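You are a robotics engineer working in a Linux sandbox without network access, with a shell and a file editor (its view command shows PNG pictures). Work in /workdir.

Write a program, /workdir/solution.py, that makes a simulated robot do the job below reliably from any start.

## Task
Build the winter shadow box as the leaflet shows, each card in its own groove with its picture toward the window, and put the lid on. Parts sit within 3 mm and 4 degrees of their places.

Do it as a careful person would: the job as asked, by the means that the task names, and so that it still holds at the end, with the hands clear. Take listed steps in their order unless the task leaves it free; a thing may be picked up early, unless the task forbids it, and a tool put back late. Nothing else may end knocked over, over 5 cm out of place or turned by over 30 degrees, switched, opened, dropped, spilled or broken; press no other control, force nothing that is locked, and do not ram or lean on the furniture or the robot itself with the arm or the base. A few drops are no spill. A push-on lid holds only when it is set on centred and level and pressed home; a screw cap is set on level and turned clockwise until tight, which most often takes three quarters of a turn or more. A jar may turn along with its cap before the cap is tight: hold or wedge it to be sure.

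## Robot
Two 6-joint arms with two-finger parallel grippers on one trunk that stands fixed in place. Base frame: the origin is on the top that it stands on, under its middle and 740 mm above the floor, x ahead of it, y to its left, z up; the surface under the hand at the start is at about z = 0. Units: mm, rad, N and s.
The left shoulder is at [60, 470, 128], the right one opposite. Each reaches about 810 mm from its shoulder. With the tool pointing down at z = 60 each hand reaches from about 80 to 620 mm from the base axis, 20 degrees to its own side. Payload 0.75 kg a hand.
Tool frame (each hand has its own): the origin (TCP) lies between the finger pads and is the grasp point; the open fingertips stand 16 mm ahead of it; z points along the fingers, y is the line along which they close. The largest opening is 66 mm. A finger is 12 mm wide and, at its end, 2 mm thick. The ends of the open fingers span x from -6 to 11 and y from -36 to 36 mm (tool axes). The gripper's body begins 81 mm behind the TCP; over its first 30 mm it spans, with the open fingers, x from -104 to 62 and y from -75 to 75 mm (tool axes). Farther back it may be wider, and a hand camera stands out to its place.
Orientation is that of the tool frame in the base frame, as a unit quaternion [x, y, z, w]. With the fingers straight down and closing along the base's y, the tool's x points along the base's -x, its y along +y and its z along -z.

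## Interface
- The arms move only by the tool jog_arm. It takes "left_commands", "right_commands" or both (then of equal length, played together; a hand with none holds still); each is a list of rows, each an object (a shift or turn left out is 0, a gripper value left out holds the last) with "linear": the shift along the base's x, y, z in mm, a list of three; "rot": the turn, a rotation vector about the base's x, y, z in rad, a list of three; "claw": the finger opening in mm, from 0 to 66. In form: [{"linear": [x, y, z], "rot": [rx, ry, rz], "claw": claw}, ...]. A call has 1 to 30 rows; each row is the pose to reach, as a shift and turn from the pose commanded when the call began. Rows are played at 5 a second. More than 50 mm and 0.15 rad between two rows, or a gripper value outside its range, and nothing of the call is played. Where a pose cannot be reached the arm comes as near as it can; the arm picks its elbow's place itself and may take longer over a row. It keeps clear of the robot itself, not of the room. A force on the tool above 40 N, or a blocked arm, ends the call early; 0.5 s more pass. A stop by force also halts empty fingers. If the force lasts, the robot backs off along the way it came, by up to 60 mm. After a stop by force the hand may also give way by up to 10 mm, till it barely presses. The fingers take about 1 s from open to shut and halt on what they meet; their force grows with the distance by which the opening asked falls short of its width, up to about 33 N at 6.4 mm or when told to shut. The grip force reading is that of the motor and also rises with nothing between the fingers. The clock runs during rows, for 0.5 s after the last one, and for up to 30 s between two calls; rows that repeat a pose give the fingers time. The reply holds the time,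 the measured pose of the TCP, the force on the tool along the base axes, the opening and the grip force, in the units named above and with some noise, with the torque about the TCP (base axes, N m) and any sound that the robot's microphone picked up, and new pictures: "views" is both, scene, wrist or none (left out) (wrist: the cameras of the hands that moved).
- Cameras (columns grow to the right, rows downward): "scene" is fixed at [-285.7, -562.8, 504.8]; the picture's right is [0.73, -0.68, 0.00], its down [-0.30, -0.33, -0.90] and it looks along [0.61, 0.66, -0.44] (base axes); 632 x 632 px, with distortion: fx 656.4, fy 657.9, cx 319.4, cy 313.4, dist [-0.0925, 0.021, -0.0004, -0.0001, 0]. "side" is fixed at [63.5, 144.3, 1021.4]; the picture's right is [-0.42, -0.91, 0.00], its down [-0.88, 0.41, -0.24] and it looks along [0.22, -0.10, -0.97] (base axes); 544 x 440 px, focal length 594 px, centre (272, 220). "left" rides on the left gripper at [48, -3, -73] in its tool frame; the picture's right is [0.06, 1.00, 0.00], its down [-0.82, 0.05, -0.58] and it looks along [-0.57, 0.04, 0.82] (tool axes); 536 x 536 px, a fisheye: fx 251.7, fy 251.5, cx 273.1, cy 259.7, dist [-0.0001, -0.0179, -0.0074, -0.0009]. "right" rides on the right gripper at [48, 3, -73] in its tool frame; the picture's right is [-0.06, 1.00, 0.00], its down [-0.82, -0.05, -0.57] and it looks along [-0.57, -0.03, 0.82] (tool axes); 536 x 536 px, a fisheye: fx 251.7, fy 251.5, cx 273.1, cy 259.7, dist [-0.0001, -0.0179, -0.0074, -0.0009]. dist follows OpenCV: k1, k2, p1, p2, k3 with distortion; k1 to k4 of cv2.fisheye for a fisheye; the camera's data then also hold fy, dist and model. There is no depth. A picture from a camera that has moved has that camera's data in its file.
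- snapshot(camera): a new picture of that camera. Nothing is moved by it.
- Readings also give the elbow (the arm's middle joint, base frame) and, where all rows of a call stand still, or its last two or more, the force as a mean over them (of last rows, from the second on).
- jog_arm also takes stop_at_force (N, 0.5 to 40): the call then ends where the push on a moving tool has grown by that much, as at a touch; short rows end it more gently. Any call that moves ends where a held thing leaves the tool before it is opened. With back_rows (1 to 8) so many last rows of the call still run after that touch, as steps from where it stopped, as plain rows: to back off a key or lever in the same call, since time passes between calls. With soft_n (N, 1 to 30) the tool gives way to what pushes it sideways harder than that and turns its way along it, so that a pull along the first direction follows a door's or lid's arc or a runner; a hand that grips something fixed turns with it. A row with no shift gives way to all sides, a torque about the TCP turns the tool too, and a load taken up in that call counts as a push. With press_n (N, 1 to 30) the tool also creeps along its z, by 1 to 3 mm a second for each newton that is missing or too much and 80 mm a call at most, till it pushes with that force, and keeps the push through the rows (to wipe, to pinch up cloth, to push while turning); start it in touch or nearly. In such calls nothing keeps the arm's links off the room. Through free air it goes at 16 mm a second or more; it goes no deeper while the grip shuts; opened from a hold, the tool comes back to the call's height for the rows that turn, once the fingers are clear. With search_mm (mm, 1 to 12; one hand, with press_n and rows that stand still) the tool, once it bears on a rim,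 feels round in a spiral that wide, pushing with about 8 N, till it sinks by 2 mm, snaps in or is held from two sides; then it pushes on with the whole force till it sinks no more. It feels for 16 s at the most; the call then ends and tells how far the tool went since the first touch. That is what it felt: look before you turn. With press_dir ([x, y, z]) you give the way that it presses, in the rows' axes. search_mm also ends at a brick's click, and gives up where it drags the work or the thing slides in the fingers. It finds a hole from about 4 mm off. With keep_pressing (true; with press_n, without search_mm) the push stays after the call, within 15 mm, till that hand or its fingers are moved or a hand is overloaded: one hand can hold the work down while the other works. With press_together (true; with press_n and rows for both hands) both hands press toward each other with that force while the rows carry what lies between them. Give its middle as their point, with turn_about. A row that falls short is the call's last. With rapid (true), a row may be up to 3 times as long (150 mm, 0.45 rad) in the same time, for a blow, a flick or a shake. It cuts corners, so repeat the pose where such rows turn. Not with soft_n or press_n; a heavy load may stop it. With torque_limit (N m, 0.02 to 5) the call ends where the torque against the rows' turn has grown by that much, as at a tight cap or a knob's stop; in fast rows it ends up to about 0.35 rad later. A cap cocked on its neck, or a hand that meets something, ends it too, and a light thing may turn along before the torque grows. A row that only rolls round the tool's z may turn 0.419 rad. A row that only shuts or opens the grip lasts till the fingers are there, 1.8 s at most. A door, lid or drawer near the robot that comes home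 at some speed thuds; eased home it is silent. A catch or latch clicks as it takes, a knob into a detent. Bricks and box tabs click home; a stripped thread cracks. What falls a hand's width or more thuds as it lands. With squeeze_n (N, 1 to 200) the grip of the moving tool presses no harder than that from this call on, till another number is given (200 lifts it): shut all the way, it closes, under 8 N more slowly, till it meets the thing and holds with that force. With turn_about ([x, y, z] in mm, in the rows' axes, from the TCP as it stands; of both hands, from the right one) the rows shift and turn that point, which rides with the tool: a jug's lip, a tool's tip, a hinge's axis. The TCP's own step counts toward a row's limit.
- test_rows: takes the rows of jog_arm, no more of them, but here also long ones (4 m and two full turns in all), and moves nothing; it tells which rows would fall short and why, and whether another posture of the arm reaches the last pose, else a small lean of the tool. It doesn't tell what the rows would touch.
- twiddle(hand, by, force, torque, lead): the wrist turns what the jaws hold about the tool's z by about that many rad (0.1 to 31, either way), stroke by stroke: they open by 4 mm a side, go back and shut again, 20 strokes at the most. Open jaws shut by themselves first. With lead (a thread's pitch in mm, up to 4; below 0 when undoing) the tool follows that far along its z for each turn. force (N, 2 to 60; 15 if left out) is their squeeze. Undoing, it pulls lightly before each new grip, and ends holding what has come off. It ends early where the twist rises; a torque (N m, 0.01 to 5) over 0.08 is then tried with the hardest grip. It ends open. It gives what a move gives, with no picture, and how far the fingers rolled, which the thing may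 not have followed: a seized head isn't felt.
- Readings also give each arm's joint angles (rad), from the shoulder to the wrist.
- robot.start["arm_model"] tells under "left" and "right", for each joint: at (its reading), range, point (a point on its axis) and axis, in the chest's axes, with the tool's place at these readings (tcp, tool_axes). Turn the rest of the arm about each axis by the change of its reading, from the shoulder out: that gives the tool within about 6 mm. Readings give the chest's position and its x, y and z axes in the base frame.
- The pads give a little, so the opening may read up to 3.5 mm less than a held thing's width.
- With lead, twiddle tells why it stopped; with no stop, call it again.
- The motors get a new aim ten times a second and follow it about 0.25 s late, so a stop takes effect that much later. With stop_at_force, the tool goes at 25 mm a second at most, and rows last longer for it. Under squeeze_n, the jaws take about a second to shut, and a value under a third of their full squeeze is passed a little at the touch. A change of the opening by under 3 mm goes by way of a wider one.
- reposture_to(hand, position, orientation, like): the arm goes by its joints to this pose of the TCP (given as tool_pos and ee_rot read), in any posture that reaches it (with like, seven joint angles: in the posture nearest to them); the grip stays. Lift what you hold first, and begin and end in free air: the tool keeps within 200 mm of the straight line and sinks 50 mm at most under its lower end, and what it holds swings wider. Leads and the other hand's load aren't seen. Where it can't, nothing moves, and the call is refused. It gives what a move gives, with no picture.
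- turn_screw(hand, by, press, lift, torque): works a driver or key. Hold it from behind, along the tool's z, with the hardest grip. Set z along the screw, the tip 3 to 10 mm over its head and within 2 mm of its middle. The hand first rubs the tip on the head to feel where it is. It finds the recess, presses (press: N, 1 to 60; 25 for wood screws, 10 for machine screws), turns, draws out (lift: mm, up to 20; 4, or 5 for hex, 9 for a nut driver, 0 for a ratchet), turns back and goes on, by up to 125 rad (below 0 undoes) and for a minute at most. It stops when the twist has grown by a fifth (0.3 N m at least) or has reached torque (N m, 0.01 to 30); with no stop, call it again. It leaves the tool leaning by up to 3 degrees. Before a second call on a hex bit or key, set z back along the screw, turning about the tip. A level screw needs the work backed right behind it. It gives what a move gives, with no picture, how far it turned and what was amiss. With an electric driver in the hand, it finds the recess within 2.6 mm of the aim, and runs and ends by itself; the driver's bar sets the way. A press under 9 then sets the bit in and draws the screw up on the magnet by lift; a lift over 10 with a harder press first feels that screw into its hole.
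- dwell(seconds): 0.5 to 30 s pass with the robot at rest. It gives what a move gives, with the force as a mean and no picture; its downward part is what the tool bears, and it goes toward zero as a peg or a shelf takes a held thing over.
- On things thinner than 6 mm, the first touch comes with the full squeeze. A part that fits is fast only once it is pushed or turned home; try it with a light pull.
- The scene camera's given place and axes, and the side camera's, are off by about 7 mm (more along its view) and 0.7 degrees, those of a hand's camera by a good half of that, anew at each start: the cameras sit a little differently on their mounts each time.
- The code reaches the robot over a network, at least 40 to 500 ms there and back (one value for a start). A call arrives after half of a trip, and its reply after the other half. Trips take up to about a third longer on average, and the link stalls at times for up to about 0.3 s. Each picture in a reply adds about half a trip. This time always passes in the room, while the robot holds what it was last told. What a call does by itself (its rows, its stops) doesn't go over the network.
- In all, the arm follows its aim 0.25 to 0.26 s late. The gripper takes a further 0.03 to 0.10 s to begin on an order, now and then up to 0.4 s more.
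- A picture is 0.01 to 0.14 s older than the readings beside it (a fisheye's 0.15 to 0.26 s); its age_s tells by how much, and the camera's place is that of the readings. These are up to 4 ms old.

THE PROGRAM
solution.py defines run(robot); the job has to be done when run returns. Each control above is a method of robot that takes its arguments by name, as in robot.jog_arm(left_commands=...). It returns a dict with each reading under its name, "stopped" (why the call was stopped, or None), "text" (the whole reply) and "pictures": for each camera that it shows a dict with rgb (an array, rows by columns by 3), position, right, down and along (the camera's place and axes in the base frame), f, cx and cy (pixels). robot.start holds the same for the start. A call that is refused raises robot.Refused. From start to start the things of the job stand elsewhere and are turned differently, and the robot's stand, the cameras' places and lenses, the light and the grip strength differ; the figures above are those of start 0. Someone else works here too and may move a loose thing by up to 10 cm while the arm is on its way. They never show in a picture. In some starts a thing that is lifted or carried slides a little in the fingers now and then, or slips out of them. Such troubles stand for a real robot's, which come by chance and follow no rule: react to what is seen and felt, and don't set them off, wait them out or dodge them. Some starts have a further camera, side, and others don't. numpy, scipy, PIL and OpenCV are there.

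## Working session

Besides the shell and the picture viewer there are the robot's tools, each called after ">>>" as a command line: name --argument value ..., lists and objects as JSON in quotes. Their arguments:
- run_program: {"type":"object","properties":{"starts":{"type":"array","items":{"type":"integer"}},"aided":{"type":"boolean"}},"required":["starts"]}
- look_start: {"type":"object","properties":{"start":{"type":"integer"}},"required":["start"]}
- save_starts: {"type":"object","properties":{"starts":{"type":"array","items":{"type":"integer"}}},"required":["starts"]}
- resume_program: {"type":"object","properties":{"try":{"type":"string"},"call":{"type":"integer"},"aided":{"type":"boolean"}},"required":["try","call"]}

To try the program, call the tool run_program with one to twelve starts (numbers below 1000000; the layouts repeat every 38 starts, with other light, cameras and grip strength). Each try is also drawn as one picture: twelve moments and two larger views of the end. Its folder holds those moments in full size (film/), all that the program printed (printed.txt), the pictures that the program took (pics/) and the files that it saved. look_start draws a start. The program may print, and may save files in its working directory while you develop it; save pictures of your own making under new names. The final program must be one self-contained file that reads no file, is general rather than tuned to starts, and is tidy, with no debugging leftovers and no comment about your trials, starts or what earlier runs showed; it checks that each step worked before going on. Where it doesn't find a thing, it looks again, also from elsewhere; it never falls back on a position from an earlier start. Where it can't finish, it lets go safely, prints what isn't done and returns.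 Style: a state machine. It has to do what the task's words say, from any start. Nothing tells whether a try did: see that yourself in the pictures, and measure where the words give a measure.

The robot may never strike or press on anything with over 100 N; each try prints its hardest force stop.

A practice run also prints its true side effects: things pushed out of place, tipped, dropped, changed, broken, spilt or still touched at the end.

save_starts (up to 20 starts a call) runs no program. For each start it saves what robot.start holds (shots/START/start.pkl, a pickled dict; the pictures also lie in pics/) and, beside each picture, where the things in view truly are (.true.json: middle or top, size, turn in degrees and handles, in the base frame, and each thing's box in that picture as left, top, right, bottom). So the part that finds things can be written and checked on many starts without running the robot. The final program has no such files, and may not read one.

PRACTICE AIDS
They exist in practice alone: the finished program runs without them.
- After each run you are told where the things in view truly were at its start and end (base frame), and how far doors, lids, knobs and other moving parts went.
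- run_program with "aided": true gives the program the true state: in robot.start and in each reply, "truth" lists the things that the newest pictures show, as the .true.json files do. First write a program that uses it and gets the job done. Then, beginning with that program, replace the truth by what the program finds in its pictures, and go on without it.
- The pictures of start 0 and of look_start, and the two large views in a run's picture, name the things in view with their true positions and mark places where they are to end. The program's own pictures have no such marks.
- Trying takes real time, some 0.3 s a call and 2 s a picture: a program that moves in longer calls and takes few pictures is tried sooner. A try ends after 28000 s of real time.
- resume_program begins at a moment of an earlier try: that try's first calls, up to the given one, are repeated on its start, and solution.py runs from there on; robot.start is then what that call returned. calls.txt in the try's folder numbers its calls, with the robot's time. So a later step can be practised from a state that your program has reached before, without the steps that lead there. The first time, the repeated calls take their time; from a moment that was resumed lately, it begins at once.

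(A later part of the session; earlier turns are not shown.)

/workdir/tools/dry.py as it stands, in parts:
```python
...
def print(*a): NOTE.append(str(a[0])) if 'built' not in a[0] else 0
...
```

>>> run_program --starts '[55,56,57,58,59,60,61,62,63,64,65,66]' --aided true

```text
start 55: the program ran to its end; ended at 607 s after 298 calls; force stops 0; side effects: none; picture: runs/024_start55/film.png
truly, at the start (base frame, mm): shadow box case middle [191.0, 138.0, 66.0], turned -4.0 degrees; foil card middle [270.0, 310.0, 61.0], turned -82.0 degrees; sky card middle [363.0, 24.0, 61.0], turned -91.0 degrees; mountain card middle [151.0, 294.0, 61.0], turned -82.0 degrees; forest card middle [443.0, 23.0, 61.0], turned -91.0 degrees; village card middle [230.0, 304.0, 61.0], turned -82.0 degrees; snowman card middle [323.0, 24.0, 61.0], turned -91.0 degrees; tree card middle [403.0, 23.0, 61.0], turned -91.0 degrees; arch card middle [190.0, 299.0, 61.0], turned -82.0 degrees; shadow box lid middle [171.0, -146.0, 17.0], turned -18.0 degrees; slotted rack middle [381.0, 23.0, 10.0], turned -91.0 degrees; slotted rack middle [212.0, 302.0, 10.0], turned -82.0 degrees; leaflet middle [576.0, 144.0, 131.0], turned -91.0 degrees; lock bar middle [337.0, -324.0, 10.0], turned -90.0 degrees; letter u block middle [222.0, -331.0, 12.0], turned -93.0 degrees; spacing block middle [297.0, -393.0, 9.0], turned -95.0 degrees
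truly, at the end (base frame, mm): shadow box case middle [191.0, 138.0, 66.0], turned -4.0 degrees; foil card middle [194.0, 177.0, 74.0], turned -4.0 degrees; sky card middle [193.0, 165.0, 74.0], turned -4.0 degrees; mountain card middle [192.0, 154.0, 74.0], turned -4.0 degrees; forest card middle [192.0, 144.0, 74.0], turned -4.0 degrees; village card middle [191.0, 132.0, 74.0], turned -4.0 degrees; snowman card middle [190.0, 122.0, 74.0], turned -4.0 degrees; tree card middle [190.0, 110.0, 74.0], turned -4.0 degrees; arch card middle [188.0, 100.0, 74.0], turned -4.0 degrees; shadow box lid middle [191.0, 139.0, 144.0], turned -4.0 degrees; letter i block middle [220.0, -454.0, 12.0], turned -90.0 degrees; letter e block middle [301.0, -450.0, 12.0], turned -92.0 degrees; letter r block middle [222.0, -393.0, 12.0], turned -97.0 degrees; spacing block middle [297.0, -393.0, 9.0], turned -95.0 degrees; steel chase middle [262.0, -610.0, 8.0], turned -90.0 degrees; letter h block middle [377.0, -451.0, 12.0], turned -91.0 degrees
The shadow box is built and closed. | push 0 insp 1 back 0 HO 0 setbacks []

start 56: the program ran to its end; ended at 825 s after 392 calls; force stops 0; side effects: none; picture: runs/024_start56/film.png
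truly, at the start (base frame, mm): shadow box case middle [359.0, 134.0, 67.0], turned 100.0 degrees; foil card middle [371.0, 375.0, 61.0], turned -69.0 degrees; sky card middle [306.0, -45.0, 61.0], turned -90.0 degrees; mountain card middle [259.0, 333.0, 61.0], turned -69.0 degrees; forest card middle [386.0, -45.0, 61.0], turned -90.0 degrees; village card middle [334.0, 361.0, 61.0], turned -69.0 degrees; snowman card middle [266.0, -45.0, 61.0], turned -90.0 degrees; tree card middle [346.0, -45.0, 61.0], turned -90.0 degrees; arch card middle [296.0, 347.0, 61.0], turned -69.0 degrees; shadow box lid middle [379.0, -209.0, 17.0], turned 12.0 degrees; slotted rack middle [324.0, -45.0, 10.0], turned -90.0 degrees; slotted rack middle [316.0, 355.0, 10.0], turned -69.0 degrees; leaflet middle [550.0, 209.0, 131.0], turned -91.0 degrees; lock bar middle [337.0, -324.0, 10.0], turned -90.0 degrees; letter u block middle [222.0, -331.0, 12.0], turned -93.0 degrees; letter e block middle [376.0, -392.0, 12.0], turned -87.0 degrees
truly, at the end (base frame, mm): shadow box case middle [359.0, 136.0, 67.0], turned 101.0 degrees; foil card middle [320.0, 129.0, 75.0], turned 101.0 degrees; sky card middle [332.0, 132.0, 75.0], turned 101.0 degrees; mountain card middle [342.0, 134.0, 75.0], turned 101.0 degrees; forest card middle [353.0, 136.0, 75.0], turned 101.0 degrees; village card middle [364.0, 138.0, 75.0], turned 101.0 degrees; snowman card middle [375.0, 140.0, 75.0], turned 101.0 degrees; tree card middle [386.0, 142.0, 75.0], turned 101.0 degrees; arch card middle [397.0, 144.0, 75.0], turned 101.0 degrees; shadow box lid middle [358.0, 137.0, 145.0], turned 101.0 degrees; letter i block middle [220.0, -454.0, 12.0], turned -90.0 degrees; letter e block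 middle [302.0, -450.0, 12.0], turned -92.0 degrees; letter r block middle [222.0, -393.0, 12.0], turned -97.0 degrees; steel chase middle [262.0, -610.0, 8.0], turned -90.0 degrees; spacing block middle [297.0, -393.0, 9.0], turned -95.0 degrees; letter h block middle [377.0, -451.0, 12.0], turned -91.0 degrees
The shadow box is built and closed. | push 0 insp 3 back 0 HO 3 setbacks []

start 57: the program ran to its end; ended at 632 s after 309 calls; force stops 0; side effects: none; picture: runs/024_start57/film.png
truly, at the start (base frame, mm): shadow box case middle [159.0, 95.0, 66.0], turned 138.0 degrees; foil card middle [301.0, 287.0, 61.0], turned -102.0 degrees; sky card middle [355.0, 34.0, 61.0], turned -88.0 degrees; mountain card middle [184.0, 312.0, 61.0], turned -102.0 degrees; forest card middle [435.0, 37.0, 61.0], turned -88.0 degrees; village card middle [262.0, 295.0, 61.0], turned -102.0 degrees; snowman card middle [316.0, 32.0, 61.0], turned -88.0 degrees; tree card middle [396.0, 35.0, 61.0], turned -88.0 degrees; arch card middle [222.0, 303.0, 61.0], turned -102.0 degrees; shadow box lid middle [162.0, -247.0, 17.0], turned -4.0 degrees; letter e block middle [301.0, -500.0, 12.0], turned -92.0 degrees; spacing block middle [297.0, -443.0, 9.0], turned -95.0 degrees; slotted rack middle [244.0, 299.0, 10.0], turned -102.0 degrees; letter e block middle [376.0, -442.0, 12.0], turned -87.0 degrees; letter r block middle [222.0, -443.0, 12.0], turned -97.0 degrees; letter h block middle [377.0, -501.0, 12.0], turned -91.0 degrees
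truly, at the end (base frame, mm): shadow box case middle [160.0, 96.0, 66.0], turned 137.0 degrees; foil card middle [134.0, 67.0, 74.0], turned 137.0 degrees; sky card middle [142.0, 76.0, 74.0], turned 137.0 degrees; mountain card middle [149.0, 83.0, 74.0], turned 137.0 degrees; forest card middle [156.0, 91.0, 74.0], turned 137.0 degrees; village card middle [164.0, 99.0, 74.0], turned 137.0 degrees; snowman card middle [171.0, 107.0, 74.0], turned 137.0 degrees; tree card middle [178.0, 116.0, 74.0], turned 137.0 degrees; arch card middle [186.0, 124.0, 74.0], turned 137.0 degrees; shadow box lid middle [159.0, 96.0, 144.0], turned -43.0 degrees; letter i block middle [220.0, -504.0, 12.0], turned -90.0 degrees; letter e block middle [301.0, -500.0, 12.0], turned -92.0 degrees; letter r block middle [222.0, -443.0, 12.0], turned -97.0 degrees; spacing block middle [297.0, -443.0, 9.0], turned -95.0 degrees; letter h block middle [377.0, -501.0, 12.0], turned -91.0 degrees; letter u block middle [222.0, -381.0, 12.0], turned -93.0 degrees
The shadow box is built and closed. | push 0 insp 0 back 0 HO 0 setbacks []

start 58: the program ran to its end; ended at 690 s after 364 calls; force stops 0; side effects: none; picture: runs/024_start58/film.png
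truly, at the start (base frame, mm): shadow box case middle [304.0, 115.0, 67.0], turned 12.0 degrees; foil card middle [258.0, 327.0, 61.0], turned -70.0 degrees; sky card middle [199.0, -65.0, 61.0], turned -115.0 degrees; mountain card middle [145.0, 286.0, 61.0], turned -70.0 degrees; forest card middle [272.0, -99.0, 61.0], turned -115.0 degrees; village card middle [220.0, 313.0, 61.0], turned -70.0 degrees; snowman card middle [163.0, -48.0, 61.0], turned -115.0 degrees; tree card middle [236.0, -82.0, 61.0], turned -115.0 degrees; arch card middle [182.0, 299.0, 61.0], turned -70.0 degrees; shadow box lid middle [394.0, -258.0, 17.0], turned 88.0 degrees; slotted rack middle [216.0, -73.0, 10.0], turned -115.0 degrees; slotted rack middle [203.0, 307.0, 10.0], turned -70.0 degrees; leaflet middle [565.0, -17.0, 131.0], turned -90.0 degrees; lock bar middle [337.0, -374.0, 10.0], turned -90.0 degrees; letter u block middle [222.0, -381.0, 12.0], turned -93.0 degrees
truly, at the end (base frame, mm): shadow box case middle [306.0, 118.0, 67.0], turned 11.0 degrees; foil card middle [299.0, 155.0, 75.0], turned 11.0 degrees; sky card middle [300.0, 145.0, 75.0], turned 11.0 degrees; mountain card middle [303.0, 134.0, 75.0], turned 11.0 degrees; forest card middle [305.0, 123.0, 75.0], turned 11.0 degrees; village card middle [307.0, 112.0, 75.0], turned 11.0 degrees; snowman card middle [308.0, 102.0, 75.0], turned 11.0 degrees; tree card middle [311.0, 91.0, 75.0], turned 11.0 degrees; arch card middle [313.0, 80.0, 75.0], turned 11.0 degrees; shadow box lid middle [306.0, 117.0, 145.0], turned 11.0 degrees; letter i block middle [220.0, -504.0, 12.0], turned -90.0 degrees; letter e block middle [301.0, -500.0, 12.0], turned -92.0 degrees; letter r block middle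 [222.0, -443.0, 12.0], turned -97.0 degrees; spacing block middle [297.0, -443.0, 9.0], turned -95.0 degrees; letter h block middle [377.0, -501.0, 12.0], turned -91.0 degrees; letter u block middle [222.0, -381.0, 12.0], turned -93.0 degrees
The shadow box is built and closed. | push 0 insp 2 back 0 HO 0 setbacks ['the lid does not go into the case', "missed the lid's knob", 'the lid is not where it was']

start 59: the program ran to its end; ended at 650 s after 303 calls; force stops 0; side effects: none; picture: runs/024_start59/film.png
truly, at the start (base frame, mm): shadow box case middle [164.0, 121.0, 66.0], turned -171.0 degrees; foil card middle [263.0, 288.0, 61.0], turned -115.0 degrees; sky card middle [242.0, -61.0, 61.0], turned -103.0 degrees; mountain card middle [154.0, 338.0, 61.0], turned -115.0 degrees; forest card middle [320.0, -79.0, 61.0], turned -103.0 degrees; village card middle [227.0, 305.0, 61.0], turned -115.0 degrees; snowman card middle [203.0, -53.0, 61.0], turned -103.0 degrees; tree card middle [281.0, -70.0, 61.0], turned -103.0 degrees; arch card middle [190.0, 321.0, 61.0], turned -115.0 degrees; shadow box lid middle [323.0, -250.0, 17.0], turned -97.0 degrees; slotted rack middle [260.0, -65.0, 10.0], turned -103.0 degrees; leaflet middle [558.0, 107.0, 131.0], turned -90.0 degrees; slotted rack middle [210.0, 312.0, 10.0], turned -115.0 degrees; lock bar middle [337.0, -374.0, 10.0], turned -90.0 degrees; letter u block middle [222.0, -381.0, 12.0], turned -93.0 degrees
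truly, at the end (base frame, mm): shadow box case middle [165.0, 122.0, 66.0], turned -171.0 degrees; foil card middle [170.0, 84.0, 74.0], turned -171.0 degrees; sky card middle [168.0, 95.0, 74.0], turned -171.0 degrees; mountain card middle [166.0, 106.0, 74.0], turned -171.0 degrees; forest card middle [165.0, 116.0, 74.0], turned -171.0 degrees; village card middle [164.0, 127.0, 74.0], turned -171.0 degrees; snowman card middle [162.0, 138.0, 74.0], turned -171.0 degrees; tree card middle [160.0, 149.0, 74.0], turned -171.0 degrees; arch card middle [159.0, 159.0, 74.0], turned -171.0 degrees; shadow box lid middle [164.0, 121.0, 144.0], turned -171.0 degrees; letter i block middle [220.0, -504.0, 12.0], turned -90.0 degrees; letter r block middle [222.0, -443.0, 12.0], turned -97.0 degrees; letter e block middle [302.0, -500.0, 12.0], turned -92.0 degrees; spacing block middle [297.0, -443.0, 9.0], turned -95.0 degrees; letter u block middle [222.0, -381.0, 12.0], turned -93.0 degrees; letter h block middle [377.0, -501.0, 12.0], turned -91.0 degrees
The shadow box is built and closed. | push 0 insp 0 back 0 HO 0 setbacks []

start 60: the program ran to its end; ended at 795 s after 396 calls; force stops 0; side effects: none; picture: runs/024_start60/film.png
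truly, at the start (base frame, mm): shadow box case middle [272.0, 93.0, 67.0], turned -173.0 degrees; foil card middle [320.0, 343.0, 61.0], turned -56.0 degrees; sky card middle [197.0, -102.0, 61.0], turned -85.0 degrees; mountain card middle [220.0, 277.0, 61.0], turned -56.0 degrees; forest card middle [277.0, -95.0, 61.0], turned -85.0 degrees; village card middle [287.0, 321.0, 61.0], turned -56.0 degrees; snowman card middle [157.0, -105.0, 61.0], turned -85.0 degrees; tree card middle [237.0, -98.0, 61.0], turned -85.0 degrees; arch card middle [253.0, 299.0, 61.0], turned -56.0 degrees; shadow box lid middle [391.0, -267.0, 17.0], turned 1.0 degrees; slotted rack middle [215.0, -100.0, 10.0], turned -85.0 degrees; slotted rack middle [271.0, 311.0, 10.0], turned -56.0 degrees; leaflet middle [567.0, 60.0, 131.0], turned -92.0 degrees; lock bar middle [337.0, -374.0, 10.0], turned -90.0 degrees; letter u block middle [222.0, -381.0, 12.0], turned -93.0 degrees; letter e block middle [376.0, -442.0, 12.0], turned -87.0 degrees
truly, at the end (base frame, mm): shadow box case middle [263.0, 75.0, 67.0], turned 171.0 degrees; foil card middle [257.0, 37.0, 75.0], turned 171.0 degrees; sky card middle [259.0, 48.0, 75.0], turned 171.0 degrees; mountain card middle [260.0, 59.0, 75.0], turned 171.0 degrees; forest card middle [262.0, 70.0, 75.0], turned 171.0 degrees; village card middle [263.0, 81.0, 75.0], turned 171.0 degrees; snowman card middle [266.0, 91.0, 75.0], turned 171.0 degrees; tree card middle [267.0, 102.0, 75.0], turned 171.0 degrees; arch card middle [269.0, 113.0, 75.0], turned 171.0 degrees; shadow box lid middle [263.0, 75.0, 145.0], turned 171.0 degrees; letter i block middle [220.0, -504.0, 12.0], turned -90.0 degrees; letter e block middle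 [302.0, -500.0, 12.0], turned -92.0 degrees; letter r block middle [222.0, -443.0, 12.0], turned -97.0 degrees; spacing block middle [297.0, -443.0, 9.0], turned -95.0 degrees; letter u block middle [222.0, -381.0, 12.0], turned -93.0 degrees; letter h block middle [377.0, -501.0, 12.0], turned -91.0 degrees
The shadow box is built and closed. | push 0 insp 2 back 1 HO 3 setbacks []

start 61: the program ran to its end; ended at 880 s after 394 calls; force stops 0; side effects: none; picture: runs/024_start61/film.png
truly, at the start (base frame, mm): shadow box case middle [291.0, 142.0, 67.0], turned -73.0 degrees; foil card middle [347.0, 372.0, 61.0], turned -83.0 degrees; sky card middle [218.0, -39.0, 61.0], turned -89.0 degrees; mountain card middle [228.0, 358.0, 61.0], turned -83.0 degrees; forest card middle [298.0, -38.0, 61.0], turned -89.0 degrees; village card middle [308.0, 367.0, 61.0], turned -83.0 degrees; snowman card middle [178.0, -40.0, 61.0], turned -89.0 degrees; tree card middle [258.0, -39.0, 61.0], turned -89.0 degrees; arch card middle [268.0, 363.0, 61.0], turned -83.0 degrees; shadow box lid middle [421.0, -184.0, 17.0], turned -13.0 degrees; slotted rack middle [237.0, -39.0, 10.0], turned -89.0 degrees; slotted rack middle [289.0, 365.0, 10.0], turned -83.0 degrees; leaflet middle [567.0, 174.0, 131.0], turned -91.0 degrees; lock bar middle [337.0, -324.0, 10.0], turned -90.0 degrees; letter u block middle [222.0, -331.0, 12.0], turned -93.0 degrees; letter e block middle [376.0, -392.0, 12.0], turned -87.0 degrees
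truly, at the end (base frame, mm): shadow box case middle [292.0, 144.0, 67.0], turned -73.0 degrees; foil card middle [329.0, 156.0, 75.0], turned -73.0 degrees; sky card middle [318.0, 153.0, 75.0], turned -73.0 degrees; mountain card middle [307.0, 149.0, 75.0], turned -73.0 degrees; forest card middle [297.0, 146.0, 75.0], turned -73.0 degrees; village card middle [287.0, 142.0, 75.0], turned -73.0 degrees; snowman card middle [276.0, 139.0, 75.0], turned -73.0 degrees; tree card middle [266.0, 136.0, 75.0], turned -73.0 degrees; arch card middle [255.0, 133.0, 75.0], turned -73.0 degrees; shadow box lid middle [292.0, 144.0, 145.0], turned -73.0 degrees; letter i block middle [220.0, -454.0, 12.0], turned -90.0 degrees; letter e block middle [301.0, -450.0, 12.0], turned -92.0 degrees; letter r block middle [222.0, -393.0, 12.0], turned -97.0 degrees; steel chase middle [262.0, -610.0, 8.0], turned -90.0 degrees; spacing block middle [297.0, -393.0, 9.0], turned -95.0 degrees; slotted rack middle [289.0, 365.0, 10.0], turned -83.0 degrees
The shadow box is built and closed. | push 0 insp 10 back 0 HO 0 setbacks []

start 62: the program ran to its end; ended at 636 s after 325 calls; force stops 0; side effects: none; picture: runs/024_start62/film.png
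truly, at the start (base frame, mm): shadow box case middle [87.0, 138.0, 65.0], turned 173.0 degrees; foil card middle [380.0, 173.0, 61.0], turned -60.0 degrees; sky card middle [352.0, -73.0, 61.0], turned -72.0 degrees; mountain card middle [276.0, 113.0, 61.0], turned -60.0 degrees; forest card middle [428.0, -48.0, 61.0], turned -72.0 degrees; village card middle [346.0, 153.0, 61.0], turned -60.0 degrees; snowman card middle [314.0, -85.0, 61.0], turned -72.0 degrees; tree card middle [390.0, -61.0, 61.0], turned -72.0 degrees; arch card middle [311.0, 133.0, 61.0], turned -60.0 degrees; shadow box lid middle [370.0, -250.0, 17.0], turned 2.0 degrees; slotted rack middle [370.0, -67.0, 10.0], turned -72.0 degrees; slotted rack middle [330.0, 144.0, 10.0], turned -60.0 degrees; leaflet middle [576.0, 95.0, 131.0], turned -90.0 degrees; lock bar middle [337.0, -374.0, 10.0], turned -90.0 degrees; letter u block middle [222.0, -381.0, 12.0], turned -93.0 degrees; letter e block middle [376.0, -442.0, 12.0], turned -87.0 degrees
truly, at the end (base frame, mm): shadow box case middle [231.0, 75.0, 78.0], turned -84.0 degrees; foil card middle [267.0, 78.0, 92.0], turned -84.0 degrees; sky card middle [257.0, 76.0, 90.0], turned -84.0 degrees; mountain card middle [246.0, 75.0, 88.0], turned -84.0 degrees; forest card middle [235.0, 74.0, 86.0], turned -84.0 degrees; village card middle [224.0, 73.0, 85.0], turned -84.0 degrees; snowman card middle [213.0, 72.0, 83.0], turned -84.0 degrees; tree card middle [203.0, 71.0, 81.0], turned -84.0 degrees; arch card middle [192.0, 70.0, 79.0], turned -84.0 degrees; shadow box lid middle [370.0, -250.0, 17.0], turned 2.0 degrees; letter i block middle [220.0, -504.0, 12.0], turned -90.0 degrees; letter e block middle [302.0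, -500.0, 12.0], turned -92.0 degrees; letter r block middle [222.0, -443.0, 12.0], turned -97.0 degrees; spacing block middle [297.0, -443.0, 9.0], turned -95.0 degrees; letter u block middle [222.0, -381.0, 12.0], turned -93.0 degrees; letter h block middle [377.0, -501.0, 12.0], turned -91.0 degrees
Not done: the arch card, the lid | push 2 insp 0 back 0 HO 0 setbacks ['the case is not where it was', 'the arch card does not go down in its groove']

start 63: the program ran to its end; ended at 692 s after 346 calls; force stops 0; side effects: none; picture: runs/024_start63/film.png
truly, at the start (base frame, mm): shadow box case middle [267.0, 175.0, 66.0], turned 176.0 degrees; foil card middle [378.0, 331.0, 61.0], turned -111.0 degrees; sky card middle [398.0, -35.0, 61.0], turned -99.0 degrees; mountain card middle [266.0, 373.0, 61.0], turned -111.0 degrees; forest card middle [477.0, -47.0, 61.0], turned -99.0 degrees; village card middle [341.0, 345.0, 61.0], turned -111.0 degrees; snowman card middle [359.0, -29.0, 61.0], turned -99.0 degrees; tree card middle [438.0, -41.0, 61.0], turned -99.0 degrees; arch card middle [303.0, 359.0, 61.0], turned -111.0 degrees; shadow box lid middle [406.0, -227.0, 17.0], turned -179.0 degrees; slotted rack middle [416.0, -38.0, 10.0], turned -99.0 degrees; slotted rack middle [324.0, 352.0, 10.0], turned -111.0 degrees; lock bar middle [387.0, -324.0, 10.0], turned -90.0 degrees; letter u block middle [272.0, -331.0, 12.0], turned -93.0 degrees; leaflet middle [633.0, 150.0, 131.0], turned -90.0 degrees; spacing block middle [347.0, -393.0, 9.0], turned -95.0 degrees
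truly, at the end (base frame, mm): shadow box case middle [268.0, 175.0, 67.0], turned 175.0 degrees; foil card middle [265.0, 137.0, 74.0], turned 175.0 degrees; sky card middle [266.0, 148.0, 74.0], turned 175.0 degrees; mountain card middle [267.0, 159.0, 74.0], turned 175.0 degrees; forest card middle [267.0, 170.0, 74.0], turned 175.0 degrees; village card middle [268.0, 181.0, 75.0], turned 175.0 degrees; snowman card middle [269.0, 192.0, 75.0], turned 175.0 degrees; tree card middle [270.0, 203.0, 75.0], turned 175.0 degrees; arch card middle [271.0, 214.0, 75.0], turned 175.0 degrees; shadow box lid middle [266.0, 174.0, 145.0], turned -4.0 degrees; letter i block middle [270.0, -454.0, 12.0], turned -90.0 degrees; letter r block middle [272.0, -393.0, 12.0], turned -97.0 degrees; letter e block middle [351.0, -450.0, 12.0], turned -92.0 degrees; steel chase middle [312.0, -610.0, 8.0], turned -90.0 degrees; spacing block middle [347.0, -393.0, 9.0], turned -95.0 degrees; slotted rack middle [321.0, 353.0, 10.0], turned -111.0 degrees
The shadow box is built and closed. | push 0 insp 1 back 0 HO 1 setbacks ['the lid is not where it was']

start 64: the program ran to its end; ended at 609 s after 331 calls; force stops 0; side effects: none; picture: runs/024_start64/film.png
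truly, at the start (base frame, mm): shadow box case middle [346.0, 195.0, 67.0], turned 19.0 degrees; foil card middle [290.0, 372.0, 61.0], turned -127.0 degrees; sky card middle [302.0, 14.0, 61.0], turned -81.0 degrees; mountain card middle [195.0, 445.0, 61.0], turned -127.0 degrees; forest card middle [381.0, 27.0, 61.0], turned -81.0 degrees; village card middle [258.0, 396.0, 61.0], turned -127.0 degrees; snowman card middle [263.0, 8.0, 61.0], turned -81.0 degrees; tree card middle [342.0, 21.0, 61.0], turned -81.0 degrees; arch card middle [226.0, 421.0, 61.0], turned -127.0 degrees; shadow box lid middle [233.0, -166.0, 17.0], turned -7.0 degrees; letter h block middle [427.0, -401.0, 12.0], turned -91.0 degrees; letter e block middle [351.0, -400.0, 12.0], turned -92.0 degrees; slotted rack middle [243.0, 407.0, 10.0], turned -127.0 degrees; spacing bar middle [429.0, -560.0, 8.0], turned -90.0 degrees; steel chase middle [312.0, -560.0, 8.0], turned -90.0 degrees; letter e block middle [426.0, -342.0, 12.0], turned -87.0 degrees
truly, at the end (base frame, mm): shadow box case middle [345.0, 196.0, 67.0], turned 20.0 degrees; foil card middle [333.0, 232.0, 75.0], turned 20.0 degrees; sky card middle [337.0, 222.0, 75.0], turned 20.0 degrees; mountain card middle [340.0, 212.0, 75.0], turned 20.0 degrees; forest card middle [344.0, 201.0, 75.0], turned 19.0 degrees; village card middle [347.0, 190.0, 75.0], turned 20.0 degrees; snowman card middle [351.0, 180.0, 75.0], turned 20.0 degrees; tree card middle [354.0, 169.0, 75.0], turned 20.0 degrees; arch card middle [359.0, 159.0, 75.0], turned 20.0 degrees; shadow box lid middle [346.0, 195.0, 145.0], turned -161.0 degrees; letter i block middle [270.0, -404.0, 12.0], turned -90.0 degrees; steel chase middle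 [312.0, -560.0, 8.0], turned -90.0 degrees; slotted rack middle [243.0, 407.0, 10.0], turned -127.0 degrees; letter e block middle [351.0, -400.0, 12.0], turned -92.0 degrees; letter r block middle [272.0, -343.0, 12.0], turned -97.0 degrees; spacing block middle [347.0, -343.0, 9.0], turned -95.0 degrees
The shadow box is built and closed. | push 0 insp 3 back 0 HO 0 setbacks []

start 65: the program ran to its end; ended at 684 s after 345 calls; force stops 0; side effects: none; picture: runs/024_start65/film.png
truly, at the start (base frame, mm): shadow box case middle [285.0, 89.0, 67.0], turned -74.0 degrees; foil card middle [334.0, 306.0, 61.0], turned -97.0 degrees; sky card middle [264.0, -87.0, 61.0], turned -90.0 degrees; mountain card middle [215.0, 321.0, 61.0], turned -97.0 degrees; forest card middle [344.0, -87.0, 61.0], turned -90.0 degrees; village card middle [294.0, 311.0, 61.0], turned -97.0 degrees; snowman card middle [224.0, -87.0, 61.0], turned -90.0 degrees; tree card middle [304.0, -87.0, 61.0], turned -90.0 degrees; arch card middle [254.0, 316.0, 61.0], turned -97.0 degrees; shadow box lid middle [243.0, -275.0, 17.0], turned 176.0 degrees; slotted rack middle [282.0, -87.0, 10.0], turned -90.0 degrees; slotted rack middle [276.0, 313.0, 10.0], turned -97.0 degrees; leaflet middle [581.0, 41.0, 131.0], turned -90.0 degrees; letter u block middle [222.0, -381.0, 12.0], turned -93.0 degrees; lock bar middle [337.0, -374.0, 10.0], turned -90.0 degrees; spacing block middle [297.0, -443.0, 9.0], turned -95.0 degrees
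truly, at the end (base frame, mm): shadow box case middle [286.0, 92.0, 67.0], turned -72.0 degrees; foil card middle [323.0, 105.0, 75.0], turned -72.0 degrees; sky card middle [311.0, 101.0, 75.0], turned -72.0 degrees; mountain card middle [301.0, 98.0, 75.0], turned -72.0 degrees; forest card middle [291.0, 94.0, 75.0], turned -72.0 degrees; village card middle [281.0, 90.0, 75.0], turned -72.0 degrees; snowman card middle [270.0, 87.0, 75.0], turned -72.0 degrees; tree card middle [260.0, 83.0, 75.0], turned -72.0 degrees; arch card middle [249.0, 80.0, 75.0], turned -72.0 degrees; shadow box lid middle [286.0, 93.0, 145.0], turned 108.0 degrees; letter i block middle [220.0, -504.0, 12.0], turned -90.0 degrees; letter r block middle [222.0, -443.0, 12.0], turned -97.0 degrees; letter e block middle [302.0, -500.0, 12.0], turned -92.0 degrees; spacing block middle [297.0, -443.0, 9.0], turned -95.0 degrees; letter u block middle [222.0, -381.0, 12.0], turned -93.0 degrees; letter h block middle [377.0, -501.0, 12.0], turned -91.0 degrees
The shadow box is built and closed. | push 0 insp 4 back 0 HO 0 setbacks []

start 66: the program ran to its end; ended at 580 s after 307 calls; force stops 0; side effects: none; picture: runs/024_start66/film.png
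truly, at the start (base frame, mm): shadow box case middle [238.0, 172.0, 67.0], turned -10.0 degrees; foil card middle [314.0, 348.0, 61.0], turned -113.0 degrees; sky card middle [208.0, -17.0, 61.0], turned -78.0 degrees; mountain card middle [202.0, 393.0, 61.0], turned -113.0 degrees; forest card middle [287.0, 0.0, 61.0], turned -78.0 degrees; village card middle [278.0, 363.0, 61.0], turned -113.0 degrees; snowman card middle [170.0, -26.0, 61.0], turned -78.0 degrees; tree card middle [248.0, -9.0, 61.0], turned -78.0 degrees; arch card middle [240.0, 379.0, 61.0], turned -113.0 degrees; shadow box lid middle [292.0, -204.0, 17.0], turned -73.0 degrees; letter e block middle [301.0, -450.0, 12.0], turned -92.0 degrees; letter h block middle [377.0, -451.0, 12.0], turned -91.0 degrees; letter i block middle [220.0, -454.0, 12.0], turned -90.0 degrees; spacing block middle [297.0, -393.0, 9.0], turned -95.0 degrees; letter e block middle [376.0, -392.0, 12.0], turned -87.0 degrees; letter r block middle [222.0, -393.0, 12.0], turned -97.0 degrees
truly, at the end (base frame, mm): shadow box case middle [239.0, 173.0, 67.0], turned -11.0 degrees; foil card middle [247.0, 211.0, 75.0], turned -11.0 degrees; sky card middle [245.0, 199.0, 75.0], turned -11.0 degrees; mountain card middle [242.0, 189.0, 75.0], turned -11.0 degrees; forest card middle [240.0, 178.0, 75.0], turned -11.0 degrees; village card middle [239.0, 168.0, 75.0], turned -11.0 degrees; snowman card middle [236.0, 157.0, 75.0], turned -11.0 degrees; tree card middle [234.0, 146.0, 75.0], turned -11.0 degrees; arch card middle [232.0, 135.0, 75.0], turned -11.0 degrees; shadow box lid middle [240.0, 173.0, 145.0], turned -11.0 degrees; letter i block middle [220.0, -454.0, 12.0], turned -90.0 degrees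; letter e block middle [301.0, -450.0, 12.0], turned -92.0 degrees; letter r block middle [222.0, -393.0, 12.0], turned -97.0 degrees; steel chase middle [262.0, -610.0, 8.0], turned -90.0 degrees; spacing block middle [297.0, -393.0, 9.0], turned -95.0 degrees; letter h block middle [377.0, -451.0, 12.0], turned -91.0 degrees
The shadow box is built and closed. | push 0 insp 0 back 0 HO 0 setbacks []
```

```bash
cd /workdir && cat runs/024_start62/trace.txt | head -70; echo ...; tail -50 runs/024_start62/trace.txt
```

```text
== wake 0
  fingers 0.87 [ 2.16  1.02 -4.15]
  fingers 0.88 [-3.    2.08 -3.79]
== choose 0
== find 0
  pic2 l case 0.69 miss [ 3.56  2.95  1.04 -1.26  1.52  0.02] sur 1 at [ 90.9 141.2  -0.6] -5.5 
  pic3 l case 0.71 miss [ 2.77  2.95  3.82  0.33 -0.82 -0.28] sur 8 at [ 88.3 135.8  -0.7] -7.1 
  pic4 l rack 0.67 miss [-0.69 -0.24  4.28  0.12 -0.34  0.  ] sur 4 at [331.4 143.4   0.7] -59.9 [ 1.5 -0.  -1.4 -1.2]
  pic5 l rack 0.71 miss [ 0.29  0.11  0.53 -0.01 -0.    0.19] sur 1 at [332.4 143.5   0.8] -59.7 [-0.1  1.  -0.8 -0.9]
  pic8 l rack 0.73 miss [-0.73  2.1   1.62 -1.05 -0.36 -0.  ] sur 2 at [372.2 -66.7  -0.1] -71.8 [4.1 1.6 0.2 0.5]
  pic9 l rack 0.69 miss [ 0.58  3.37  1.67 -0.1  -0.19  0.03] sur 2 at [372.8 -66.4   0.1] -71.8 [ 4.1  1.3 -1.6 -2.2]
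  pic10 r lid 0.87 miss [ 0.84 -1.92 -5.99  3.22  1.41 -0.04] sur 2 at [ 370.4 -247.4   -0.6] 4.5 
  pic11 r lid 0.87 miss [-1.48 -5.44 -0.5   0.69 -0.24 -0.25] sur 2 at [ 365.7 -257.2   -0.4] 2.3 
== choose 0
== find_window 0
  pic12 l case 0.62 miss [ 0.34  1.6   0.54  0.09 -0.21  0.09] sur 2 at [ 88.7 138.1  -2.2] -7.1 
  pic13 l case 0.64 miss [-0.35  0.64  0.29  0.26  0.04 -0.18] sur 2 at [ 89.  138.4  -2.3] -7.1 
  votes -61
== choose 0
== sort_cards 0
  pic14 l rack 0.81 miss [-0.2  -0.1  -0.8   0.3  -0.07 -0.06] sur 1 at [331.7 144.7   0.1] -59.9 [-3.5 -4.4 -4.5 -5.8]
  pic15 l rack 0.83 miss [-0.35 -0.52  0.32 -0.08  0.25 -0.04] sur 1 at [372.1 -66.4   0.4] -72.0 [ 3.5  3.1 -0.2 -0.2]
  cards [2 7 4 0 5 1 6 3] [0.02 0.02 0.05 0.06 0.03 0.04 0.05 0.04]
== choose 0
== link_arms 0
  pic16 r case 0.73 miss [-0.03  5.47 -0.27 -0.09  0.6  -0.22] sur 3 at [ 85.5 137.9  -2.2] 172.2 
  pic17 r rack 0.66 miss [ 0.98 -0.6   1.2  -0.44  0.19  0.23] sur 2 at [365.5 -70.5   0.6] -72.7 [ 7.5  3.6  1.7 -3.6]
== choose 0
== pick_card 0
   foil [('left', 1, 0, 32, 14)]
  pic18 l rack 0.71 miss [-0.07  0.64  0.19 -0.18 -0.47  0.06] sur 2 at [328.  141.1   0.1] -60.7 [-1.1 -5.  -1.8  0.3]
  pic19 l rack 0.69 miss [ 0.08  0.4   0.02 -0.46 -0.08 -0.12] sur 3 at [327.9 140.9   0.1] -60.7 [-3.1 -2.3 -2.1 -0.4]
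  width 1.2 [ 0.94  0.51  0.81  0.08 -0.35 -0.24]
== carry_card 0
== approach_case 0
  pic20 l case 0.60 miss [ 0.41 -0.76  0.27 -0.05 -0.1   0.03] sur 1 at [ 85.1 138.3  -2.4] 172.1 
  corner [-4  3] 0.0
  pic21 l case 0.56 miss [-0.21 -0.06 -0.05  0.01 -0.01 -0.11] sur 1 at [ 85.2 138.3  -2.4] 172.0 
  corner [-2  4] 0.0
== touch_wall 0
  pic22 l case 0.54 miss [ 0.09 -0.08  0.13 -0.02  0.03 -0.  ] sur 0 at [ 85.1 138.4  -2.4] 172.0 
  corner [-2  0] 0.0
  beyond 0.6 [ 65.85   0.39 108.76]
== aim_card 0
  aim [-0.2   0.02 -1.03 -0.08 -0.19 -0.36]
  pic23 l case 0.54 miss [-0.03  0.04 -0.11  0.02  0.03  0.12] sur 1 at [ 85.1 138.3  -2.4] 172.1 
  corner [-3  0] 0.0
  aim [-0.07 -0.21 -0.85 -0.07 -0.28  0.06]
== enter_card 0
  lowered 92 [ 0.02  0.35  0.25  0.21 -0.04  0.21] [0.  0.  4.4]
  corner [-3 -1] 0.0
== lower_card 0
  lowered 70 [-0.08  0.21  0.35  0.17  0.16 -0.06] [ 0.1 -0.1  3.1]
  lowered 45 [-0.29  0.08 -0.65  0.05  0.1   0.03] [-0.5 -0.6  4.5]
  lowered 19.0 [ 0.67  0.7   0.23  0.06 -0.18  0.25] [-0.2  0.4  4.9]
== check_card 0
  pic25 l case 0.53 miss [-0.1  -0.36  0.65  0.05  0.03 -0.18] sur 1 at [ 85.2 138.6  -2.3] 171.9 
  seated [-2  1]
== choose 1
== pick_card 1
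   sky [('left', -1, 15, 20, 14)]
  pic26 l rack 0.59 miss [ 0.59  0.72 -0.74 -0.12  0.31 -0.1 ] sur 3 at [365.9 -70.3   0.5] -72.8 [ 3.3  2.3 -0.1  1.7]
  pic27 l rack 0.58 miss [-0.06  0.66 -0.22 -0.29 -0.07 -0.04] sur 1 at [365.9 -70.3   0.5] -72.8 [ 3.   1.9 -0.3 -0.4]
  width 1.3 [ 0.74 -0.38  0.93  0.06 -0.02 -0.09]
== carry_card 1
== approach_case 1
  pic28 l case 0.69 miss [ 0.44  1.22 -0.07  0.06  0.29  0.13] sur 3 at [ 85.  138.2  -2.2] 172.0 
  corner [-2  1] 0.0
  pic29 l case 0.68 miss [-0.04  0.4   0.2  -0.09  0.06  0.13] sur 2 at [ 85.1 138.1  -2.2] 172.0 
  corner [-2  0] 0.0
...
== carry_card 7
== approach_case 7
  pic72 l case 0.57 miss [ 0.34  0.48 -0.54 -0.02  0.01  0.06] sur 1 at [ 85.3 137.9  -1.6] 172.1 
  corner [-1  2] 0.0
  pic73 l case 0.55 miss [ 0.23  1.5  -2.47 -0.18  0.09 -0.05] sur 22 at [ 85.1 137.3  -1.7] 172.0 
  corner [-1  2] 0.0
== touch_wall 7
  pic74 l case 0.59 miss [ 0.03 -0.95  0.96  0.06  0.01 -0.03] sur 4 at [ 85.2 138.1  -1.6] 172.0 
  corner [-1  2] 0.0
  beyond 0.7 [-65.88   2.19 107.69]
== aim_card 7
  aim [ 0.2  -2.12  0.38 -0.   -0.12  0.06]
  pic75 l case 0.53 miss [-0.21  0.5  -1.01 -0.06  0.01 -0.13] sur 5 at [ 85.3 138.   -1.7] 172.0 
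  corner [-1  1] 0.0
  aim [-0.25  0.49 -0.86  0.28  0.03 -0.37]
  pic76 l case 0.59 miss [ 0.61  1.71 -2.31 -0.38 -1.45 -0.23] sur 34 at [ 82.  137.6  -2.5] 171.7 
  corner [-1  1] 0.0
  aim [-0.04  1.4  -1.01  0.01 -1.37 -0.17]
  pic77 l case 0.57 miss [ 0.16  0.69 -1.58 -0.29 -0.31  0.07] sur 16 at [ 81.6 137.6  -2.8] 171.7 
  corner [-1  1] 0.0
== enter_card 7
  lowered 92 [ 0.66  0.72  0.79  0.09 -0.14 -0.06] [ 2.8 -8.1  3.4]
  corner [-1  1] 0.0
== lower_card 7
  lowered 70 [ 1.05  0.29 -2.32 -0.09 -0.23 -0.09] [ 0.7  1.7 14.1]
  lowered 45 [ 1.46  1.84  0.26  0.3  -0.46  0.24] [1.2 2.9 6.9]
  lowered 19.0 [ 1.51  2.24  0.65  0.31 -0.36  0.23] [ 3.8  2.2 10.2]
== check_card 7
  no case: 0.37 moved 7
setback: the case is not where it was
== recover 7
== choose 7
== find 7
  pic90 r case 0.61 miss [-8.95 -1.02 -3.85  0.43 -3.81  0.01] sur 33 at [220.5  72.5  -2.3] 92.5 
  pic91 r case 0.55 miss [-0.77 -4.4  -0.39 -0.05 -0.53  0.74] sur 11 at [224.9  70.6  -2.8] 93.0 
== choose 7
== check_card 7
  pic92 l case 0.55 miss [ 6.25  8.16  4.67  0.13 -0.88  0.67] sur 16 at [216.3  77.6   0.4] 93.6 
  seated [12 14]
== push_card 7
== check_card 7
  pic93 l case 0.58 miss [-0.71 -2.    2.31 -0.05 -0.1   0.09] sur 12 at [218.2  77.1   1.4] 93.7 
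  seated [10 12]
== push_card 7
== check_card 7
  pic94 l case 0.61 miss [ 0.46 -0.69  0.93 -0.38 -0.06  0.44] sur 11 at [218.8  77.3   1.7] 93.9 
  seated [10 13]
setback: the arch card does not go down in its groove
== finish 7
Not done: the arch card, the lid
```

View /workdir/runs/024_start62/film.png

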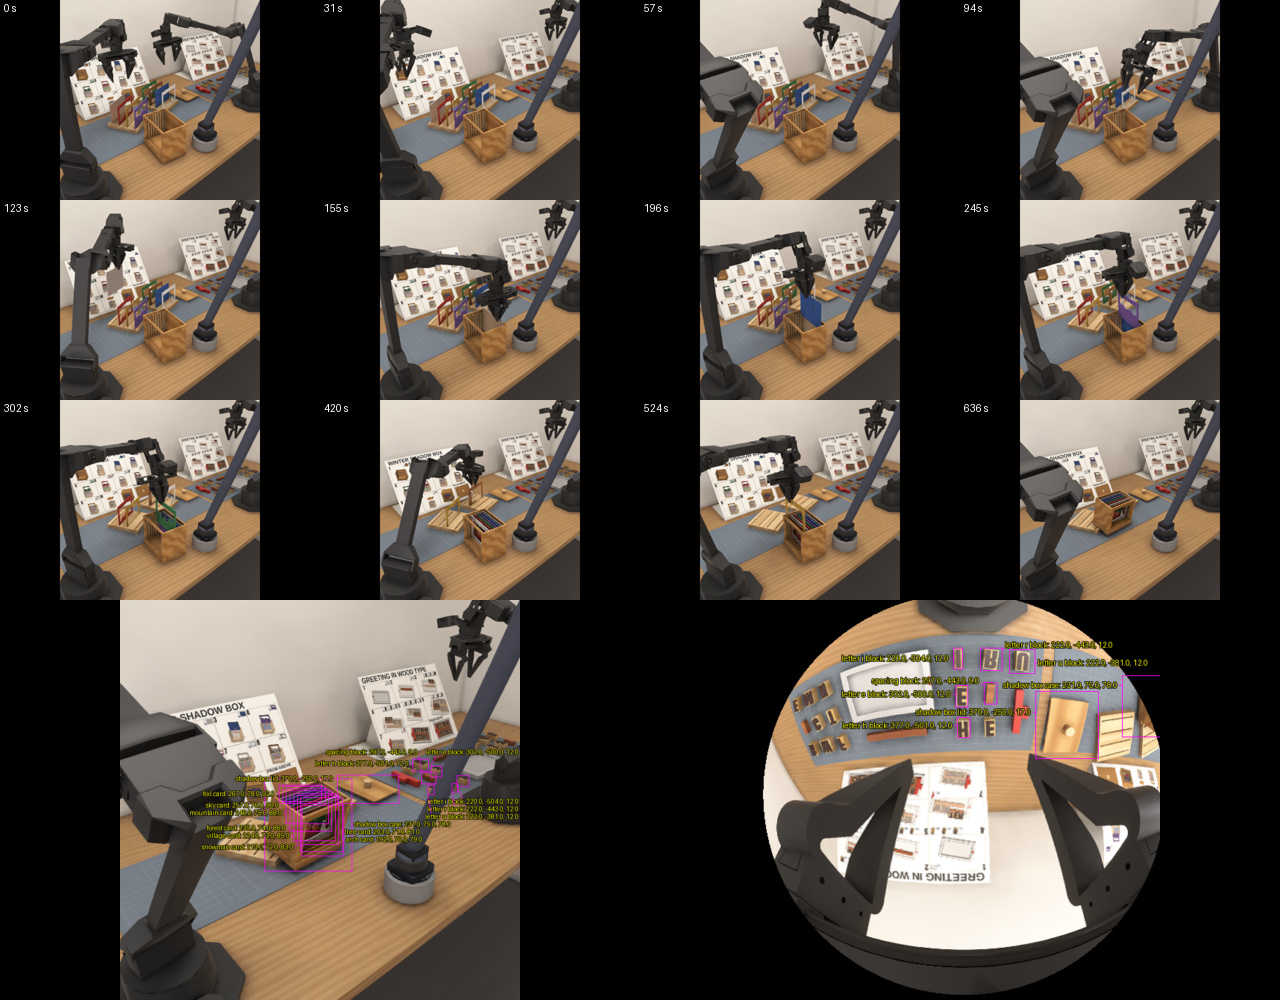

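```bash
cd /workdir/tools && cat lv.py | head -40; cat > t1.py <<'EOF'
import sys,pickle,numpy as np
np.set_printoptions(suppress=True,precision=1,linewidth=200)
L=pickle.load(open(f'/workdir/runs/{sys.argv[1]}/log.pkl','rb'))
a,b=int(sys.argv[2]),int(sys.argv[3]); names=sys.argv[4:] or ['case']
on=False
for l in L:
    if l['kind']=='pic':
        on=a<=l['n']<b
        if a<=l['n']<=b:
            print('pic',l['n'],l['side'],round(l['t'],1),'tool',l['tool'][:3,3],'w',l['width'],[(t['name'][-9:],t.get('middle'),t.get('turn_deg',t.get('turn'))) for t in (l['truth'] or []) if any(n in t['name'] for n in names)])
    elif l['kind']=='move' and on and '-m' in names:
        print('   move',l['side'],l['rows'],'tool',l['tool'][:3,3],'w',l['width'])
EOF
python3 t1.py 024_start62 71 92 case arch -m
```

```text
"""lv.py cols scale crop run:n,n,n ...   (crop x0,y0,x1,y1 or -; n- = no overlay)"""
from dev import *
cols,sc=int(sys.argv[1]),float(sys.argv[2]); crop=[0,0,536,536] if sys.argv[3]=='-' else list(map(int,sys.argv[3].split(',')))
ims=[]
for a in sys.argv[4:]:
    d,ns=a.split(':'); g=Log(d)
    for n in ns.split(','):
        raw=n.endswith('-'); n=int(n.rstrip('-')); p=g.pic(n); F=[] if raw else g.fits(n)
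        im=overlay(p,[(mkshape(f['shape']),f['fit'][0],f['fit'][1],(0,255,0) if i%2==0 else (255,0,255)) for i,f in enumerate(F)],sc=sc)
        c=[int(v*sc) for v in crop]
        ims.append(label(np.ascontiguousarray(im[c[1]:c[3],c[0]:c[2]]),f'{d[4:]} {n} '+' '.join('%.2f'%f['fit'][2] for f in F)))
save(ims,cols)
pic 71 left 474.7 tool [295.5 156.6 136.9] w 18.5 [(' box case', None, None), ('arch card', None, None)]
   move left 5 tool [293.8 156.1 114. ] w 18.5
   move left 3 tool [294.1 156.4 112. ] w 1.6
   move left 6 tool [295.  156.2 131.9] w 1.6
   move left 12 tool [290.4 163.6 256.5] w 1.6
   move left 16 tool [127.6 171.6 259.6] w 1.6
pic 72 left 490.9 tool [127.5 171.8 259.6] w 1.6 [(' box case', None, None), ('arch card', None, None)]
   move left 4 tool [126.6 171.  244.2] w 1.6
pic 73 left 493.6 tool [126.5 171.1 244.2] w 1.6 [(' box case', None, None), ('arch card', None, None)]
   move left 3 tool [126.4 171.3 235.3] w 1.6
   move left 3 tool [129.3 169.8 234.7] w 1.6
pic 74 left 497.4 tool [129.3 169.6 234.7] w 1.6 [(' box case', None, None), ('arch card', None, None)]
   move left 3 tool [129.8 170.4 234.4] w 1.6
   move left 3 tool [129.8 170.4 234.5] w 1.6
   move left 3 tool [129.4 171.7 234.4] w 1.6
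   move left 3 tool [129.7 170.1 234.6] w 1.6
   move left 3 tool [129.6 170.1 234.6] w 1.6
   move left 3 tool [128.7 171.4 233.6] w 1.6
   move left 3 tool [129.2 169.9 236.4] w 1.6
   move left 3 tool [129.4 171.5 234.8] w 1.6
   move left 3 tool [129.8 171.6 234.7] w 1.6
   move left 3 tool [128.7 171.6 234.7] w 1.6
   move left 3 tool [129.6 171.7 235. ] w 1.6
pic 75 left 512.1 tool [129.7 171.6 235.1] w 1.6 [(' box case', None, None), ('arch card', None, None)]
   move left 3 tool [129.6 170.1 233.7] w 1.6
   move left 3 tool [129.2 171.8 234.4] w 1.6
   move left 3 tool [129.1 170.6 234.3] w 1.6
pic 76 left 517.0 tool [129.1 170.6 234.4] w 1.6 [(' box case', None, None), ('arch card', None, None)]
   move left 5 tool [131.4 168.7 232.5] w 1.6
   move left 3 tool [131.5 169.1 232.6] w 1.6
pic 77 left 521.2 tool [131.5 169.2 232.5] w 1.6 [(' box case', None, None), ('arch card', None, None)]
   move left 7 tool [126.  169.7 214.5] w 1.6
pic 78 left 524.6 tool [126.  169.8 214.4] w 1.6 [(' box case', None, None), ('arch card', None, None)]
   move left 6 tool [124.5 169.9 195.4] w 1.6
   move left 8 tool [123.2 170.9 167.8] w 1.6
   move left 7 tool [122.4 171.5 141.2] w 1.6
   move left 3 tool [122.3 171.4 141.2] w 5.1
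   move left 5 tool [123.1 172.3 158.7] w 4.9
   move left 2 tool [119.7 171.9 171.3] w 9.4
pic 79 left 535.8 tool [119.1 171.7 172.2] w 17.9 [(' box case', None, None), ('arch card', None, None)]
   move left 16 tool [ 80.8 113.2 319.9] w 17.9
pic 80 left 540.9 tool [ 80.8 113.1 320. ] w 17.9 [(' box case', None, None), ('arch card', None, None)]
   move left 10 tool [280.6 156.3 319.8] w 17.9
pic 81 left 544.9 tool [280.7 156.2 320. ] w 17.9 [(' box case', None, None), ('arch card', None, None)]
   move left 9 tool [280.2 339.3 321.1] w 17.9
pic 82 left 548.4 tool [280.3 339.3 320.8] w 17.9 [(' box case', None, None), ('arch card', None, None)]
   move left 14 tool [255.8  25.9 325.6] w 17.9
pic 83 left 553.2 tool [255.9  25.7 325.7] w 17.9 [(' box case', None, None), ('arch card', None, None)]
   move left 12 tool [170.9 178.9 324.3] w 17.9
pic 84 left 557.5 tool [170.6 179.1 324.2] w 17.9 [(' box case', None, None), ('arch card', None, None)]
   move left 9 tool [356.7 212.8 321.2] w 17.9
pic 85 left 561.3 tool [356.9 212.8 321.4] w 17.9 [(' box case', None, None), ('arch card', None, None)]
   move left 12 tool [155.7  32.6 322.1] w 17.9
pic 86 left 565.5 tool [155.6  32.3 322.2] w 17.9 [(' box case', None, None), ('arch card', None, None)]
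   move left 8 tool [334.9  69.2 311.2] w 17.9
pic 87 left 569.1 tool [334.9  69.3 311.3] w 17.9 [(' box case', None, None), ('arch card', None, None)]
   move left 14 tool [168.5 358.2 320.4] w 17.9
pic 88 left 573.8 tool [168.4 358.3 320.3] w 17.9 [(' box case', None, None), ('arch card', None, None)]
   move left 12 tool [401.5 359.9 322.3] w 17.9
pic 89 left 578.1 tool [401.7 359.9 322.4] w 17.9 [(' box case', None, None), ('arch card', None, None)]
   move left 12 tool [248.5 500.9 330.4] w 17.9
   move right 29 tool [ 78.8  46.5 306. ] w 66.0
pic 90 right 591.1 tool [ 78.7  46.7 306.1] w 66.0 [(' box case', None, None), ('arch card', None, None)]
   move right 11 tool [242.3  39.2 244.7] w 66.0
pic 91 right 597.2 tool [242.4  39.3 244.8] w 66.0 [(' box case', None, None), ('arch card', None, None)]
   move right 24 tool [ 250.3 -500.1  331.6] w 66.0
   move left 25 tool [265.8  37.3 175.7] w 17.9
pic 92 left 609.8 tool [265.7  37.  175.8] w 17.9 [(' box case', None, None), ('arch card', None, None)]
```

```bash
cd /workdir/tools && python3 lv.py 4 0.6 - 024_start62:73,77,78,79,80,81,89,90 && grep -n "" ../runs/024_start62/calls.txt | sed -n 268,300p | cut -c1-200
```

```text
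268:268 513.8 s jog_arm
269:269 515.0 s jog_arm
270:270 516.3 s jog_arm
271:271 517.0 s jog_arm
272:272 519.2 s jog_arm
273:273 520.4 s jog_arm
274:274 521.2 s jog_arm
275:275 523.8 s jog_arm
276:276 524.6 s jog_arm
277:277 526.5 s jog_arm
278:278 528.7 s jog_arm
279:279 530.7 s jog_arm
280:280 532.3 s jog_arm
281:281 533.9 s jog_arm
282:282 535.0 s jog_arm
283:283 535.8 s jog_arm
284:284 540.1 s jog_arm
285:285 540.9 s jog_arm
286:286 544.1 s jog_arm
287:287 544.9 s jog_arm
288:288 547.6 s jog_arm
289:289 548.4 s jog_arm
290:290 552.4 s jog_arm
291:291 553.2 s jog_arm
292:292 556.6 s jog_arm
293:293 557.5 s jog_arm
294:294 560.5 s jog_arm
295:295 561.3 s jog_arm
296:296 564.7 s jog_arm
297:297 565.5 s jog_arm
298:298 568.3 s jog_arm
299:299 569.1 s jog_arm
300:300 573.0 s jog_arm
```

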